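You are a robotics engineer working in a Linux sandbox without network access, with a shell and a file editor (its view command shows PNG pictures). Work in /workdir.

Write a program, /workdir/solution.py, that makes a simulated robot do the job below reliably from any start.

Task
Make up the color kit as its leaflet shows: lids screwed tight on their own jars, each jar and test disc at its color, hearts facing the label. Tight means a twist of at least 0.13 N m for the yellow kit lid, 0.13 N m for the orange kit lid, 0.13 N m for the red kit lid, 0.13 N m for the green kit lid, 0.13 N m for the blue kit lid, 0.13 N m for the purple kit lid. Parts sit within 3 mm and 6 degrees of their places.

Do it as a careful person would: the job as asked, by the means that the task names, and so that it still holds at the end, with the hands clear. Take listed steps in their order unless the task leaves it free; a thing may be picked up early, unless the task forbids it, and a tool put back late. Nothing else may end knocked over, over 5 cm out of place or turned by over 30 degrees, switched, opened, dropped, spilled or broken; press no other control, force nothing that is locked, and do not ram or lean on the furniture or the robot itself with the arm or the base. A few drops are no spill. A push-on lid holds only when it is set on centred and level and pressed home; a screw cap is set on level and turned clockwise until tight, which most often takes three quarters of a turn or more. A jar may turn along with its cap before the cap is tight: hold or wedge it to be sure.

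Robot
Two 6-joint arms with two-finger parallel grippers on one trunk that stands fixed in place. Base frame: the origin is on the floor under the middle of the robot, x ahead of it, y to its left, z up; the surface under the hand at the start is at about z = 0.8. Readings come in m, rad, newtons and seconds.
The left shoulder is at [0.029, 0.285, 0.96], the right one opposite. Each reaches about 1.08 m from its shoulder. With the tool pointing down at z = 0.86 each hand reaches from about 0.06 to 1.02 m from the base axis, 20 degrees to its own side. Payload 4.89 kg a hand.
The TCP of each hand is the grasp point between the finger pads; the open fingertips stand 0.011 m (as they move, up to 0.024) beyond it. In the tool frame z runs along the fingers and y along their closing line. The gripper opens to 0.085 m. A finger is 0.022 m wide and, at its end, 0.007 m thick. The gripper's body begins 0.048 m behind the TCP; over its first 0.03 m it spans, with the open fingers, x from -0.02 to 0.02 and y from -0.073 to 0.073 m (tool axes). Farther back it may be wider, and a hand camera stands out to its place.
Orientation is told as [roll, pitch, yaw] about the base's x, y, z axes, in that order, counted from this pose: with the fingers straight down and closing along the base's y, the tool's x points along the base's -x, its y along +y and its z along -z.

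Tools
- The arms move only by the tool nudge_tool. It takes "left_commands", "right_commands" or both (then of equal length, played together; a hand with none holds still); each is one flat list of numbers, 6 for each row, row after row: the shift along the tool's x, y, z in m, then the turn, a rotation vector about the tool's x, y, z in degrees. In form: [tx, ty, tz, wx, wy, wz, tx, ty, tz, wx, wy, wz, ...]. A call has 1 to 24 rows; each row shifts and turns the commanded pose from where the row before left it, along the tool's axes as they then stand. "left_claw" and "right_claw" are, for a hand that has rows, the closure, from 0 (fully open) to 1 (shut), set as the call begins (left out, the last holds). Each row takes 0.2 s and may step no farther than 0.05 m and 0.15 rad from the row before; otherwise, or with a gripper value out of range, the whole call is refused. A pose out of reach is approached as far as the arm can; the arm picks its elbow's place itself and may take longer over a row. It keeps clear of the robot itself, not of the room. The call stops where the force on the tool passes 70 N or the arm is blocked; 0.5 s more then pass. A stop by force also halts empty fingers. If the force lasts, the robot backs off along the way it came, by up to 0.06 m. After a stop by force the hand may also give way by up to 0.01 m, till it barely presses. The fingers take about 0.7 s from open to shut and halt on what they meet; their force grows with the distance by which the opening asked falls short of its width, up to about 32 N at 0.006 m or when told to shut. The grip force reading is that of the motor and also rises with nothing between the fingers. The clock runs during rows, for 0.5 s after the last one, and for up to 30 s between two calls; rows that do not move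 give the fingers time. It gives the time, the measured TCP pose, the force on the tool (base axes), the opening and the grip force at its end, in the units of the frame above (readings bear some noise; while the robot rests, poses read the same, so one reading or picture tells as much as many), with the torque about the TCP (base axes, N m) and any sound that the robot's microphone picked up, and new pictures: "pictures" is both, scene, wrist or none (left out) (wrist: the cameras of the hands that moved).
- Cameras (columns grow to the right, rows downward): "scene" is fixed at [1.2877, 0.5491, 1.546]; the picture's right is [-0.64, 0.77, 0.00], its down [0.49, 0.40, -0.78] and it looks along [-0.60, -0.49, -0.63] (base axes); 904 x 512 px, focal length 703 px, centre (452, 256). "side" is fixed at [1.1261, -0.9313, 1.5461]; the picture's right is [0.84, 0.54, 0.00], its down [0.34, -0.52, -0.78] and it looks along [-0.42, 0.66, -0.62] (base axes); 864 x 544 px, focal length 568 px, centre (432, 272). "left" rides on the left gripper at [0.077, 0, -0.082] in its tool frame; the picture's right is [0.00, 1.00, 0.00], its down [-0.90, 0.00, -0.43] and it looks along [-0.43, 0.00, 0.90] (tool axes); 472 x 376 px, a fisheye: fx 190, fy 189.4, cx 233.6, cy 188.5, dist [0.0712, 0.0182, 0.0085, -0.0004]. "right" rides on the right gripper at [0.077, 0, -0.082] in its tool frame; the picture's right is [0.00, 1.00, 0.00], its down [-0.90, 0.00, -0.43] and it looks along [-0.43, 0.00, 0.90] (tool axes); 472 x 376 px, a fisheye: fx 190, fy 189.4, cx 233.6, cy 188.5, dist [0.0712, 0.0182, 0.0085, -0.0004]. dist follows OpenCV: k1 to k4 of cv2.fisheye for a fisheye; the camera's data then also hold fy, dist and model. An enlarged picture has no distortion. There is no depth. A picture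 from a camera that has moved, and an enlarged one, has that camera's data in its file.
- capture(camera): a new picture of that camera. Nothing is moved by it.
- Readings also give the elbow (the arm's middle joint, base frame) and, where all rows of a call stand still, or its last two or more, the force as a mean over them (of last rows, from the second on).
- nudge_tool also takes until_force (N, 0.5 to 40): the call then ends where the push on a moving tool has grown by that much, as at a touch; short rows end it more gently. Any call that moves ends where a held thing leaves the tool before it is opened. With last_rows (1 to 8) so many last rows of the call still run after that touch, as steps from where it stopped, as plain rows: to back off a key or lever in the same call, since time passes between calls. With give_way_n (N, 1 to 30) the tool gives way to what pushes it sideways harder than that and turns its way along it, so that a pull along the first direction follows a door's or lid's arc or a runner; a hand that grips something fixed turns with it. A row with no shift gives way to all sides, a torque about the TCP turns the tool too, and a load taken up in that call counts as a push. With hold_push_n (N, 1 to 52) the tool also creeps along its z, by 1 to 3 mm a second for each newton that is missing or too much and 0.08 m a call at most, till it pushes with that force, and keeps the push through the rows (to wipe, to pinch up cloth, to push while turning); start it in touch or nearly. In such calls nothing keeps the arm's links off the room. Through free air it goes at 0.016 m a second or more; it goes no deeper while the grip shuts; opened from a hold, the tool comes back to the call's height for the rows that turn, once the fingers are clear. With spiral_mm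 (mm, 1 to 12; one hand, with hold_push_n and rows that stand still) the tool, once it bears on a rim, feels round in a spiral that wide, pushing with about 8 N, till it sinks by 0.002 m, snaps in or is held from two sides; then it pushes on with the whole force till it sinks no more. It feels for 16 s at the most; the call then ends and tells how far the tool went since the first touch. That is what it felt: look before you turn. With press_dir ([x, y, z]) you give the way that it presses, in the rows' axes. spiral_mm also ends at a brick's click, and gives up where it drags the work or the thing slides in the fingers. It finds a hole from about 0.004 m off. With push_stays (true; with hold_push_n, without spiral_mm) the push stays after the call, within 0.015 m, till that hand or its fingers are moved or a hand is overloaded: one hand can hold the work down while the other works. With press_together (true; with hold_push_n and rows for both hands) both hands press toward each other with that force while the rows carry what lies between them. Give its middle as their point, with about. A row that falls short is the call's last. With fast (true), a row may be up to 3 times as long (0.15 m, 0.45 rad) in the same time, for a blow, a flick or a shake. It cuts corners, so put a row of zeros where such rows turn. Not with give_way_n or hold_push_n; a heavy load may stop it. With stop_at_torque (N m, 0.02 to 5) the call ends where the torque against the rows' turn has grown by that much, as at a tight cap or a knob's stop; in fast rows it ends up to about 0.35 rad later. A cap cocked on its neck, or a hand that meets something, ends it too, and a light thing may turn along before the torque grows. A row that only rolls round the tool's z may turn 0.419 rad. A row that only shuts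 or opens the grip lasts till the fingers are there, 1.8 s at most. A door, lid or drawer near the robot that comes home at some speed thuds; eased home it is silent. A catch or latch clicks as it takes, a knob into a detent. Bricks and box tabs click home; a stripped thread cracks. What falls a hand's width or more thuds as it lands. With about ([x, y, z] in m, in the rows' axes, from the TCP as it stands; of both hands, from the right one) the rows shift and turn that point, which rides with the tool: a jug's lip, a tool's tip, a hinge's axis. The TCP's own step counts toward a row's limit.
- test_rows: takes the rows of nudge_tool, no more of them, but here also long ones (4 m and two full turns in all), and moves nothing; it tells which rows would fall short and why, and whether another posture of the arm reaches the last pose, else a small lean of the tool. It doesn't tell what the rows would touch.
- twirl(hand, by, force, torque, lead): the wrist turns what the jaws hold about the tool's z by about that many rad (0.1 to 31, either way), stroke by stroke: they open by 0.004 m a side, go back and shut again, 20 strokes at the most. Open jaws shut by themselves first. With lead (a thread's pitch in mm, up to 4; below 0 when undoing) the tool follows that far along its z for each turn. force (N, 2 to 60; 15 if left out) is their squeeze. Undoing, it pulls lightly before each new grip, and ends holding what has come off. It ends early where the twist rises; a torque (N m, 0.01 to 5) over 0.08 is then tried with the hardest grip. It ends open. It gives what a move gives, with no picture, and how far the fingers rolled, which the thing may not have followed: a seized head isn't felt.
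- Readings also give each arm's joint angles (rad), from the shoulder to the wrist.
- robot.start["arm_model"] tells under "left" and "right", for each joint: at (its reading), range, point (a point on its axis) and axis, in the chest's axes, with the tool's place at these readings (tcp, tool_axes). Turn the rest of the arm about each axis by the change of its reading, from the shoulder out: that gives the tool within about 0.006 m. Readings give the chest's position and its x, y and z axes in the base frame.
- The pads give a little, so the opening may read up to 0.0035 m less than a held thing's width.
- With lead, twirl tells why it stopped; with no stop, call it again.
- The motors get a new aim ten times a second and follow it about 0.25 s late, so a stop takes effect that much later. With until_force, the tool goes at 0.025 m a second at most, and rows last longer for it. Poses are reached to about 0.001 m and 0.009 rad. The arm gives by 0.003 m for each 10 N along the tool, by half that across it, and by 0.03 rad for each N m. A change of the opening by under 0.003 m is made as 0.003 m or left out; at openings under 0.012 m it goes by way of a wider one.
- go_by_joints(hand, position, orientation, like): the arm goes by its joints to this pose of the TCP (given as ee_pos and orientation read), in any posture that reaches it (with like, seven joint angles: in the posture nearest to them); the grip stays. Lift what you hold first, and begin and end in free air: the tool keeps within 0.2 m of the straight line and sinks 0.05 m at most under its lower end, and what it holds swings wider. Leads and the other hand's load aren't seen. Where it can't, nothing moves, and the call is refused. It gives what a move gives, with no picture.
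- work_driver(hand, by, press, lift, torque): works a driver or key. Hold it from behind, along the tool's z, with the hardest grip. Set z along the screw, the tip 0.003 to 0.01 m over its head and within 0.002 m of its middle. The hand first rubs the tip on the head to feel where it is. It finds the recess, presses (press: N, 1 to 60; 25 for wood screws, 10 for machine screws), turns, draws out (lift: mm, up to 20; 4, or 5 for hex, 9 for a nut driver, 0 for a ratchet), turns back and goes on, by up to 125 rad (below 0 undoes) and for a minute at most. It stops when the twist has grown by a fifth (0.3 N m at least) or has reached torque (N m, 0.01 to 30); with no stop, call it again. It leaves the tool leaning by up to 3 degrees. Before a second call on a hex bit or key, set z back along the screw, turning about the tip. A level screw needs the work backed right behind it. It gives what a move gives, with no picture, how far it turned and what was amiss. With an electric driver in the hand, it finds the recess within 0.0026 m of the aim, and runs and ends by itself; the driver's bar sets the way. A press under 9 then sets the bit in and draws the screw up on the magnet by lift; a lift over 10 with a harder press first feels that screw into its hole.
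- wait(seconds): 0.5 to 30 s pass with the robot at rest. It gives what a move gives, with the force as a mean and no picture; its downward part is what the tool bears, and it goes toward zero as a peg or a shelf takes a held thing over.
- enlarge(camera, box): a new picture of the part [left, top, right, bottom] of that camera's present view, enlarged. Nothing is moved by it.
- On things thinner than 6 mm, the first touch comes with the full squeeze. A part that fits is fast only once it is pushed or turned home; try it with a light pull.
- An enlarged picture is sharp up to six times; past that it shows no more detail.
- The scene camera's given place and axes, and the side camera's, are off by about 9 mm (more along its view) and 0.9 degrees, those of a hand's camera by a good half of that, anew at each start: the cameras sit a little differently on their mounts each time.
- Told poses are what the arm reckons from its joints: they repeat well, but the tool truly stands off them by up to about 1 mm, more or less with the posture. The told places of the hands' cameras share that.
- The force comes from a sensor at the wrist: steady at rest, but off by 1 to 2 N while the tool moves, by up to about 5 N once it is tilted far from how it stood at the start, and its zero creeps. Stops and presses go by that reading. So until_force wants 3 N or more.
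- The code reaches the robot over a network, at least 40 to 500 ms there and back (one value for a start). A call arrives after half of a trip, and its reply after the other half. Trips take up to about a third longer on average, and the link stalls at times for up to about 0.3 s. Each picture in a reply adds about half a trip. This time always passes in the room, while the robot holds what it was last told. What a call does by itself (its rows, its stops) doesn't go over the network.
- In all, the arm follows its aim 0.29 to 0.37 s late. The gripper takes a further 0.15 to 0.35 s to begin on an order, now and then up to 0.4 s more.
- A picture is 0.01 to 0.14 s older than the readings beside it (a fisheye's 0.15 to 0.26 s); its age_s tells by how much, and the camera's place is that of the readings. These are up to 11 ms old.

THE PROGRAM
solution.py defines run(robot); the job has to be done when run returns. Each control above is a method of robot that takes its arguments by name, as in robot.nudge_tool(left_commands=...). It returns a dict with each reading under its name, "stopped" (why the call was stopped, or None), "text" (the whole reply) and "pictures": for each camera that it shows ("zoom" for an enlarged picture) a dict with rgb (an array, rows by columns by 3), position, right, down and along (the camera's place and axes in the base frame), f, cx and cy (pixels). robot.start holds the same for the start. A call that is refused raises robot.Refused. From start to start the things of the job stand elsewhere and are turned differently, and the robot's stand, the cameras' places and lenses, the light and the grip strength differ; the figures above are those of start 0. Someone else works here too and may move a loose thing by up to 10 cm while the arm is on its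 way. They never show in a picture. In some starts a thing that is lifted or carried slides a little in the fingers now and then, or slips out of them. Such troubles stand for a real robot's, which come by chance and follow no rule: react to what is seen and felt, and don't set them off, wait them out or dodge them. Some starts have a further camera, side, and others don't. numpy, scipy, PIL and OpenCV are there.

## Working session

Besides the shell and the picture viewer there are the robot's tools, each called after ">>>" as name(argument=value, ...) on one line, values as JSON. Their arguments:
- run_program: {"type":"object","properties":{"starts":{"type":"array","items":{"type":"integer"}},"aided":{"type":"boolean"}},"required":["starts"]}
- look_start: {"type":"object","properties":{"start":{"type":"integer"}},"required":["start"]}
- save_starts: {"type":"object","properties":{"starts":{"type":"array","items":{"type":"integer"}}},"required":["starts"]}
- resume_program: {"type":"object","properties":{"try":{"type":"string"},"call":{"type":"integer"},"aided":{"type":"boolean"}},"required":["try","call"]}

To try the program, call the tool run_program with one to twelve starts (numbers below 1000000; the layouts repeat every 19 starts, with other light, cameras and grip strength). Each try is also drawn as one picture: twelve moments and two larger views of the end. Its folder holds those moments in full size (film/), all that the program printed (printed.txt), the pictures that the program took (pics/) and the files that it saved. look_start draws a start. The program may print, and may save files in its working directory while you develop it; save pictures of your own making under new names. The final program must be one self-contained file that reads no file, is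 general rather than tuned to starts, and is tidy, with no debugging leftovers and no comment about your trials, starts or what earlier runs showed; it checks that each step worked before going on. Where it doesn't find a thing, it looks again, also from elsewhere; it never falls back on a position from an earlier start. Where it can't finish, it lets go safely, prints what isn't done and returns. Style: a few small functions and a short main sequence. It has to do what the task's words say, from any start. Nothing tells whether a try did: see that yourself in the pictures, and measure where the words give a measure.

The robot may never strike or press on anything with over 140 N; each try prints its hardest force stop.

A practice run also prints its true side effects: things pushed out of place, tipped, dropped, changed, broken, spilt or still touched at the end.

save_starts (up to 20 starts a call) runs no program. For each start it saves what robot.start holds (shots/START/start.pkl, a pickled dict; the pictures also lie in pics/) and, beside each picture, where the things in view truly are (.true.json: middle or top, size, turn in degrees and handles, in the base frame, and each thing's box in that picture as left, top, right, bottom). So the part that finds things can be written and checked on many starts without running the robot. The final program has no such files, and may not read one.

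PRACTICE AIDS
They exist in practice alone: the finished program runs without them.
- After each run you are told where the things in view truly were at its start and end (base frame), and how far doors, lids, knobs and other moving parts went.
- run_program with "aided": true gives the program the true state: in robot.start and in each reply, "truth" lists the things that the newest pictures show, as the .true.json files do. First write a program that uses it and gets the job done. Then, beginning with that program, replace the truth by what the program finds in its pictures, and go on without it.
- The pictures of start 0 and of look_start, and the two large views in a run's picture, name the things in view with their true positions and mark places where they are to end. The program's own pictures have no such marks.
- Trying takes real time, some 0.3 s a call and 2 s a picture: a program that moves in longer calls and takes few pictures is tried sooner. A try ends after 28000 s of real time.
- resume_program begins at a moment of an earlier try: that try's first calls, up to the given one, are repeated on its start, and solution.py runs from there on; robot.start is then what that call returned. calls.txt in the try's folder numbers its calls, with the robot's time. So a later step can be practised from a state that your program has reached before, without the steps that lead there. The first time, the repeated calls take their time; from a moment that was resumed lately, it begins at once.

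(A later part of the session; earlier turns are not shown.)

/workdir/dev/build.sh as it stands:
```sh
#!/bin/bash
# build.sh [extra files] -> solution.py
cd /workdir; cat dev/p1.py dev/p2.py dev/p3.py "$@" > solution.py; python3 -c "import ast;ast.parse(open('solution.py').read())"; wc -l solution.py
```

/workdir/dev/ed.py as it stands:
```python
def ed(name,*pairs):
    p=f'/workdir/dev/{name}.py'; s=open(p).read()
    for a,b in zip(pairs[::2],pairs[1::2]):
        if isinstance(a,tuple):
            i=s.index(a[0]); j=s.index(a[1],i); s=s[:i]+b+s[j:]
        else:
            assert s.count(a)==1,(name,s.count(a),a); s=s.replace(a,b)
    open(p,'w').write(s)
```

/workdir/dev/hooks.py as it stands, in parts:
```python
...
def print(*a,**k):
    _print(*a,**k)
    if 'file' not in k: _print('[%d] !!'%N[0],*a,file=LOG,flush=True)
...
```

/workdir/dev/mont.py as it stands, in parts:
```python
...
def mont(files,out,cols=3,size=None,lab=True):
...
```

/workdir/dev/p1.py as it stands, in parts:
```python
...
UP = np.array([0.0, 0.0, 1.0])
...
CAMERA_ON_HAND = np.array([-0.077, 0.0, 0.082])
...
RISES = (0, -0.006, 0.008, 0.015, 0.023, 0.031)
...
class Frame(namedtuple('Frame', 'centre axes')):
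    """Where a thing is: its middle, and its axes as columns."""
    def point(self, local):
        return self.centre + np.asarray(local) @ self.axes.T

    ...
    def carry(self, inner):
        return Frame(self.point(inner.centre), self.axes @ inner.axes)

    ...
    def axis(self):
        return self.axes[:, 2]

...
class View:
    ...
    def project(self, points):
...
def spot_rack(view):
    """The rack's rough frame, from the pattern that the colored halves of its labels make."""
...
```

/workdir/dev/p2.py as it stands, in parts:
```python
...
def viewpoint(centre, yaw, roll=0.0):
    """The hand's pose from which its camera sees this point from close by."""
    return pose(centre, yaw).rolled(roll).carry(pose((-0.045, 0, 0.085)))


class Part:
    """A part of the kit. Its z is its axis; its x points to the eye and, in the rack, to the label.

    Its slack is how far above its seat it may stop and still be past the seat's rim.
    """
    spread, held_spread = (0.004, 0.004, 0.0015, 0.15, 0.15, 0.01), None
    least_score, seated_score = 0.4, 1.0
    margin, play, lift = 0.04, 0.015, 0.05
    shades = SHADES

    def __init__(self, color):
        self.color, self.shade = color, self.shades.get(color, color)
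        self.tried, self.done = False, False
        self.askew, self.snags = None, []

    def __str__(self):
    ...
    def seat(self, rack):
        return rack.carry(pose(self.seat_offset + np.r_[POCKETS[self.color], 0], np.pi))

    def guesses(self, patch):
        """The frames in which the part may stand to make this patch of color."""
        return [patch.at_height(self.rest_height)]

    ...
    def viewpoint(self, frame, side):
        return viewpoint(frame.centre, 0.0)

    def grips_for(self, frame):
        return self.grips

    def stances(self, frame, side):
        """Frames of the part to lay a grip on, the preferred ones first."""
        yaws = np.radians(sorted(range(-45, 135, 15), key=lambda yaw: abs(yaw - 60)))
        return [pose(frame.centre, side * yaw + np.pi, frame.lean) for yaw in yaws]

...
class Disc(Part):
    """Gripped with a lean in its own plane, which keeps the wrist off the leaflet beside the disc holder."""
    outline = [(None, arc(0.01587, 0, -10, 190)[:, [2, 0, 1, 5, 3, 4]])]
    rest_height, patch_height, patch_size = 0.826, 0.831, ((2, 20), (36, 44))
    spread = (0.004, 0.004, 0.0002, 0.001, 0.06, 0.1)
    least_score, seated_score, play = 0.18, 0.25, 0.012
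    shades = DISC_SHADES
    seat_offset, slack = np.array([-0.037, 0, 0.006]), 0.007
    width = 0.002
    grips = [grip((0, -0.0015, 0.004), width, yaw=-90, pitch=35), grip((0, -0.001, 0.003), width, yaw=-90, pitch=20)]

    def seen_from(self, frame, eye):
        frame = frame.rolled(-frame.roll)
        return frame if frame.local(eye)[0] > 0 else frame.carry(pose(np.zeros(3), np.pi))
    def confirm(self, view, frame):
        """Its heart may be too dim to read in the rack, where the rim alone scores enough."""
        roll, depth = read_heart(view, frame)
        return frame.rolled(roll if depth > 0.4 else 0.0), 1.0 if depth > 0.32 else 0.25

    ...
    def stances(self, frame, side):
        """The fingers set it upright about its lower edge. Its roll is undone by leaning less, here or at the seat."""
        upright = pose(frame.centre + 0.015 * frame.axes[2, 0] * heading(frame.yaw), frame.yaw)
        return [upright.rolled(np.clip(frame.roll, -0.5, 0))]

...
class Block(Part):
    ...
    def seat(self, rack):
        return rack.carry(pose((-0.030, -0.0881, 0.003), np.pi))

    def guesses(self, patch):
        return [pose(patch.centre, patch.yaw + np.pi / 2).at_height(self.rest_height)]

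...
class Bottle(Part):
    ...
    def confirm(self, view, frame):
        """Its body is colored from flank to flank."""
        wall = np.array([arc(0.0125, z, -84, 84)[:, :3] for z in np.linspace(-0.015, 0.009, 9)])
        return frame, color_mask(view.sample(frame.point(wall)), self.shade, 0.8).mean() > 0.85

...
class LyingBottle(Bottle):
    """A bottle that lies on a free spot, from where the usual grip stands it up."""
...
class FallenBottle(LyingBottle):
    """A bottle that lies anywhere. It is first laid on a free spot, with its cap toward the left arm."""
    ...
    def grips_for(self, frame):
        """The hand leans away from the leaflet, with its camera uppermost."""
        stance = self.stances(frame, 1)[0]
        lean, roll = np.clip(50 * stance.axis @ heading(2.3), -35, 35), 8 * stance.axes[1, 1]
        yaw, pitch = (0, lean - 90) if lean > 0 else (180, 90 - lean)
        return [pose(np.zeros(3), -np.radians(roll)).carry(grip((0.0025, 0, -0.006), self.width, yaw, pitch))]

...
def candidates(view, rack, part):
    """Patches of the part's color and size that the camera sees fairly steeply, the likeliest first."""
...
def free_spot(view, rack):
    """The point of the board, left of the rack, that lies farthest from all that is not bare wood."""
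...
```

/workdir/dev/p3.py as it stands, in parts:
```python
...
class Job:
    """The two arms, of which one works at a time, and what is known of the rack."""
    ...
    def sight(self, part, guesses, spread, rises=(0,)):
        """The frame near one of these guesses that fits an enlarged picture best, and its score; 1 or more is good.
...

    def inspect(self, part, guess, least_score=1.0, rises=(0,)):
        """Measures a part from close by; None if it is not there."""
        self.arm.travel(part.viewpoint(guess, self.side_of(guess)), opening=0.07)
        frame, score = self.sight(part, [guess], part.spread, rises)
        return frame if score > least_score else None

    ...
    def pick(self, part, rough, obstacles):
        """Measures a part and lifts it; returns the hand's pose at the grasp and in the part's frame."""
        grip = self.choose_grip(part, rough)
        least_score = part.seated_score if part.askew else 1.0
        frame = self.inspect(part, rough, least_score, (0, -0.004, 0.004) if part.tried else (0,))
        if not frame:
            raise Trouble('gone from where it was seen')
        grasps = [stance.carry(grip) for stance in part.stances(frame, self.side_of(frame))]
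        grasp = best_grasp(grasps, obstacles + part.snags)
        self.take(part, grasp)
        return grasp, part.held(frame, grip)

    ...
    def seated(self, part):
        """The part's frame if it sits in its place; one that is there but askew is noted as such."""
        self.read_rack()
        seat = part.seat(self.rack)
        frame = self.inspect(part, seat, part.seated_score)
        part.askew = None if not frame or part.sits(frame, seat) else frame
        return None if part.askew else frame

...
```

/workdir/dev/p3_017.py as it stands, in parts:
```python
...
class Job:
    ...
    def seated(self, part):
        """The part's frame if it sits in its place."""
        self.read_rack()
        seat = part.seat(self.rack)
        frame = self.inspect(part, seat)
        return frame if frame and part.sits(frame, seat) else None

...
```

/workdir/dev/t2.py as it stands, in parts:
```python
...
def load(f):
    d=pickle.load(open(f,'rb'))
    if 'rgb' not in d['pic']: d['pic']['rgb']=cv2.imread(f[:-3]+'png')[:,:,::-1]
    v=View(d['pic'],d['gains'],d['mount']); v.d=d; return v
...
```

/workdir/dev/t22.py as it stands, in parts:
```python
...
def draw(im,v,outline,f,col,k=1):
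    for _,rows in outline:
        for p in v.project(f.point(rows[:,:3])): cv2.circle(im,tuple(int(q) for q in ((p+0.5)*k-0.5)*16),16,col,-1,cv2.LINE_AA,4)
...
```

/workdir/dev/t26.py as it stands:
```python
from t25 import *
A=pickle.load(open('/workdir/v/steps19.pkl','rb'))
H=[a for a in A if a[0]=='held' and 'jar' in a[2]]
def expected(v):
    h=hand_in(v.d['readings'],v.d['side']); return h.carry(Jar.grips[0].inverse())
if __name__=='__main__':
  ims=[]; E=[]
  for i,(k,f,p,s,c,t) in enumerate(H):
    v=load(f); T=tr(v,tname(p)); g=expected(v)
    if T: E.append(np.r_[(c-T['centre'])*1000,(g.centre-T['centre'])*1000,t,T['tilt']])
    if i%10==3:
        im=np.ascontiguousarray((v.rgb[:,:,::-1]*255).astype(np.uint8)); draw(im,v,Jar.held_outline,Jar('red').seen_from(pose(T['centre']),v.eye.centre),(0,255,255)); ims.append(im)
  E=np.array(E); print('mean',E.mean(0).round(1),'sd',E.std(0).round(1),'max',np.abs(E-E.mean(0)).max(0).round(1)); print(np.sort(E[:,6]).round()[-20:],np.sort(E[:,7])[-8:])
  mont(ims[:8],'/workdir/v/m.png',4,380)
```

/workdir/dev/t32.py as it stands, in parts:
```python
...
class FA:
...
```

View /workdir/v/m.png

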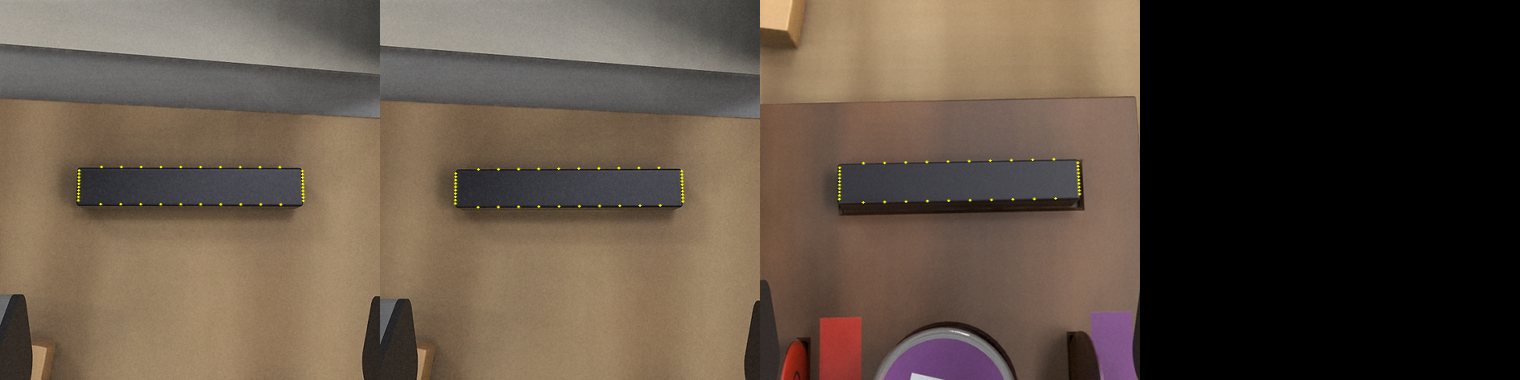

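```bash
cd /workdir/dev; python3 - <<'EOF'
from ed import ed
ed('p2',"self.shade, 0.8).mean() > 0.85","self.shade, 0.8).mean() > 0.72",
"    least_score, seated_score = 0.4, 1.0\n","    least_score, close_score = 0.4, 0.8\n",
"least_score, seated_score, play = 0.18, 0.25, 0.012","least_score, close_score, play = 0.18, 0.25, 0.012",
'''    Its slack is how far above its seat it may stop and still be past the seat's rim.
''','''    A search wants the least score of its outline; a look from close by at a known place, the close score times that.
    Its slack is how far above its seat it may stop and still be past the seat's rim.
''',
"Its heart may be too dim to read in the rack, where the rim alone scores enough.","A search needs to see its heart; at a known place the rim alone will do.")
ed('p3',"def inspect(self, part, guess, least_score=1.0, rises=(0,)):","def inspect(self, part, guess, rises=(0,)):",
"return frame if score > least_score else None","return frame if score > part.close_score else None",
'''        least_score = part.seated_score if part.askew else 1.0
        frame = self.inspect(part, rough, least_score, (0,''','''        frame = self.inspect(part, rough, (0,''',
"self.inspect(part, seat, part.seated_score)","self.inspect(part, seat)")
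EOF
OMP_NUM_THREADS=1 OPENBLAS_NUM_THREADS=1 timeout 570 python3 t32.py disc lid
```

```text
402
83.30117201805115
('disc', 'far', np.False_) 20 [0.59 0.6  0.62 0.64 0.64 0.65 0.72]
('disc', 'far', np.True_) 38 [0.22 0.86 0.92 1.22 1.98 2.04 2.1 ] mean [ 0.5 -0.   0.  -1.6] sd [1.1 0.6 0.1 2.6]
('disc', 'near', np.True_) 76 [2.   2.   2.07 2.36 2.49 2.5  2.57] mean [ 0.5 -0.9 -0.1 -1.3] sd [1.  0.8 0.1 2.4]
('disc', 'seat', np.False_) 1 [0.01]
('disc', 'seat', np.True_) 49 [0.32 0.47 0.47 0.47 0.53 0.95 1.25] mean [ 0.2 -0.3 -0.  -3.2] sd [0.8 0.6 0.1 6.9]
('lid', 'far', False) 53 [1.95 1.97 1.97 1.98 1.98 2.03 2.03]
('lid', 'far', np.True_) 5 [1.91 1.94 1.95 2.01 2.03] mean [-0.5  1.8  2.3  0.3] sd [0.7 1.5 0.3 0.1]
('lid', 'held', False) 60 [1.66 1.68 1.71 1.71 1.75 1.77 1.79]
('lid', 'held', np.True_) 12 [0.71 1.06 1.12 1.15 1.15 1.17 1.18] mean [-0.5  0.2  0.5  0.2] sd [0.7 0.7 0.4 0.3]
('lid', 'near', False) 38 [1.94 1.94 1.95 1.96 1.97 1.97 2.  ]
('lid', 'near', np.True_) 7 [1.84 1.93 1.97 1.97 1.99 2.   2.02] mean [-1.5  0.   1.3  0.1] sd [0.4 0.4 0.2 0.1]
('lid', 'seat', False) 37 [1.91 1.92 1.92 1.94 1.96 1.98 2.02]
('lid', 'seat', np.True_) 6 [1.97 1.98 2.   2.01 2.02 2.03] mean [-1.4 -0.4  1.7  0.1] sd [0.8 0.6 0.2 0.1]
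```

```bash
cd /workdir/dev; sed -i 's/least_score, close_score, play = 0.18, 0.25, 0.012/least_score, close_score, play = 0.18, 0.2, 0.012/' p2.py
cat > t34.py <<'EOF'
from t26 import *
from t32 import FA
v=load(R+'011_start10/rsurvey.pkl'); rack=spot_rack(v); print(rack.centre, v.eye.centre)
b=FallenBottle('green',np.array([0.57,0.28,0.806])); job=Job.__new__(Job); job.arm=FA(v)
im=cv2.resize((v.rgb[:,:,::-1]*255).astype(np.uint8),None,fx=3,fy=3,interpolation=cv2.INTER_CUBIC)
for p in candidates(v,rack,b):
    f,s=job.sight(b,b.guesses(p),b.spread,RISES); print(p.centre.round(3),f.centre.round(3),f.axis.round(2),s); draw(im,v,b.outline,f,(0,255,255),3)
    g=b.grips_for(f)[0]
    for n,h in ('grasp',b.stances(f,-1)[0].carry(g)),('seat',b.seat(rack).carry(g)),('view',b.viewpoint(f,-1)):
        print('  ',n,h.centre.round(3),h.axis.round(2),'yaw',np.degrees(h.yaw).round(),'cam',h.point(CAMERA_ON_HAND).round(3),[np.linalg.norm(h.point(0.26*UP)-[0.06,0.42*s,0.96]).round(2) for s in (1,-1)])
l=LyingBottle('green')
for h in l.stances(b.seat(rack),1)[0].carry(l.grips[0]),l.seat(rack).carry(l.grips[0]): print(h.centre.round(3),h.axis.round(2),np.degrees(h.yaw).round(),h.point(CAMERA_ON_HAND).round(3))
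# free spot on late pictures
ims=[im]
for run in RUNS[:6]:
    fs=sorted(glob.glob(R+run+'/p0*.pkl'))
    c=[f for f in fs if (lambda d:'dist' in d['pic'] and d['side']=='left' and d['rack'] and d['readings']['left_ee_pos'][1]-d['rack'][0][1]>0.2)(pickle.load(open(f,'rb')))]
    w=load(c[-1]); r=Frame(*w.d['rack']); sp=free_spot(w,r); print(run,c[-1][-9:],(sp-r.centre).round(3))
    i=np.ascontiguousarray((w.rgb[:,:,::-1]*255).astype(np.uint8)); cv2.circle(i,tuple(w.project(sp).astype(int)),4,(0,255,255),-1); ims.append(i)
mont(ims[1:],'/workdir/v/m2.png',3,472); cv2.imwrite('/workdir/v/m.png',im[300:900,300:1100])
EOF
python3 t34.py
```

```text
[0.57004907 0.05456193 0.821     ] [ 0.57913615 -0.11814981  1.13419421]
[ 0.709 -0.287  0.82 ] [ 0.718 -0.291  0.812] [ 1.   -0.05 -0.02] 0.8840744
   grasp [ 0.698 -0.288  0.829] [-0.57  0.14  0.81] yaw 179.0 cam [ 0.715 -0.273  0.939] [np.float64(0.83), np.float64(0.53)]
   seat [0.585 0.268 0.837] [ 0.43 -0.39  0.81] yaw -29.0 cam [0.564 0.263 0.947] [np.float64(0.69), np.float64(0.87)]
   view [ 0.643 -0.273  0.909] [-0.57  0.14  0.81] yaw 179.0 cam [ 0.659 -0.259  1.019] [np.float64(0.8), np.float64(0.5)]
[0.559 0.286 0.835] [-0.49  0.3   0.82] -31.0 [0.465 0.343 0.858]
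[ 0.619 -0.018  0.851] [-0.01  0.82  0.57] 91.0 [0.618 0.005 0.962]
019_start21 p0536.pkl [-0.012  0.274 -0.015]
019_start22 p0520.pkl [ 0.014  0.238 -0.015]
019_start24 p0525.pkl [-0.008  0.224 -0.015]
019_start26 p0521.pkl [ 0.008  0.21  -0.015]
019_start27 p0500.pkl [-0.006  0.262 -0.015]
019_start28 p0503.pkl [-0.002  0.222 -0.015]
```

View /workdir/v/m.png

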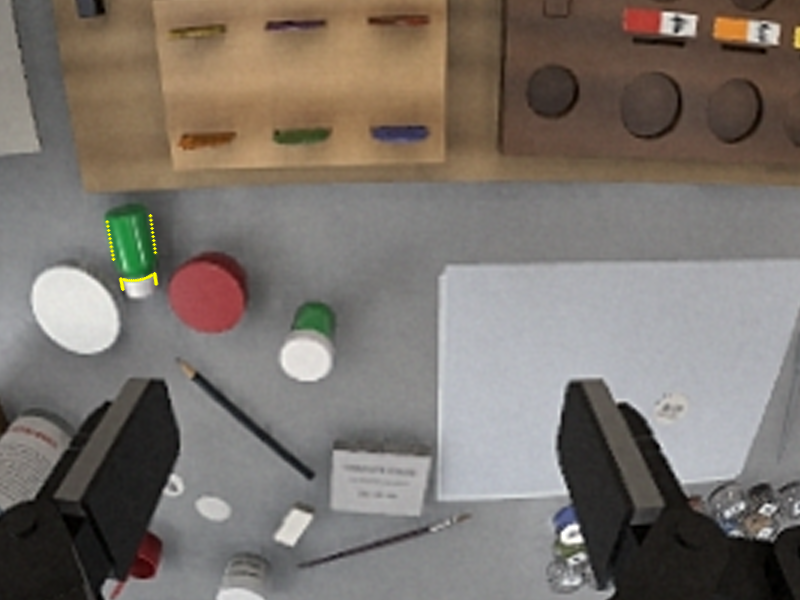

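View /workdir/v/m2.png

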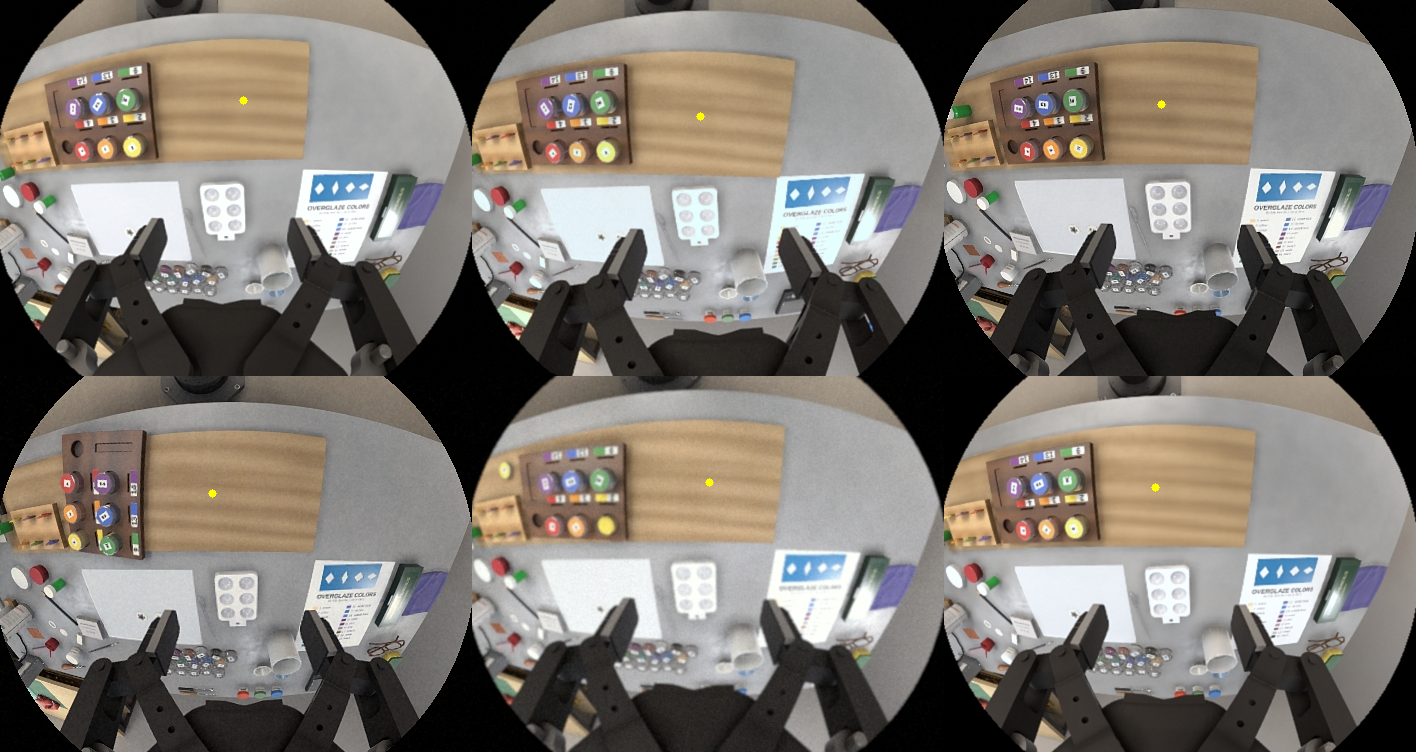

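```bash
cd /workdir; dev/build.sh dev/hooks.py
```

```text
1141 solution.py
```

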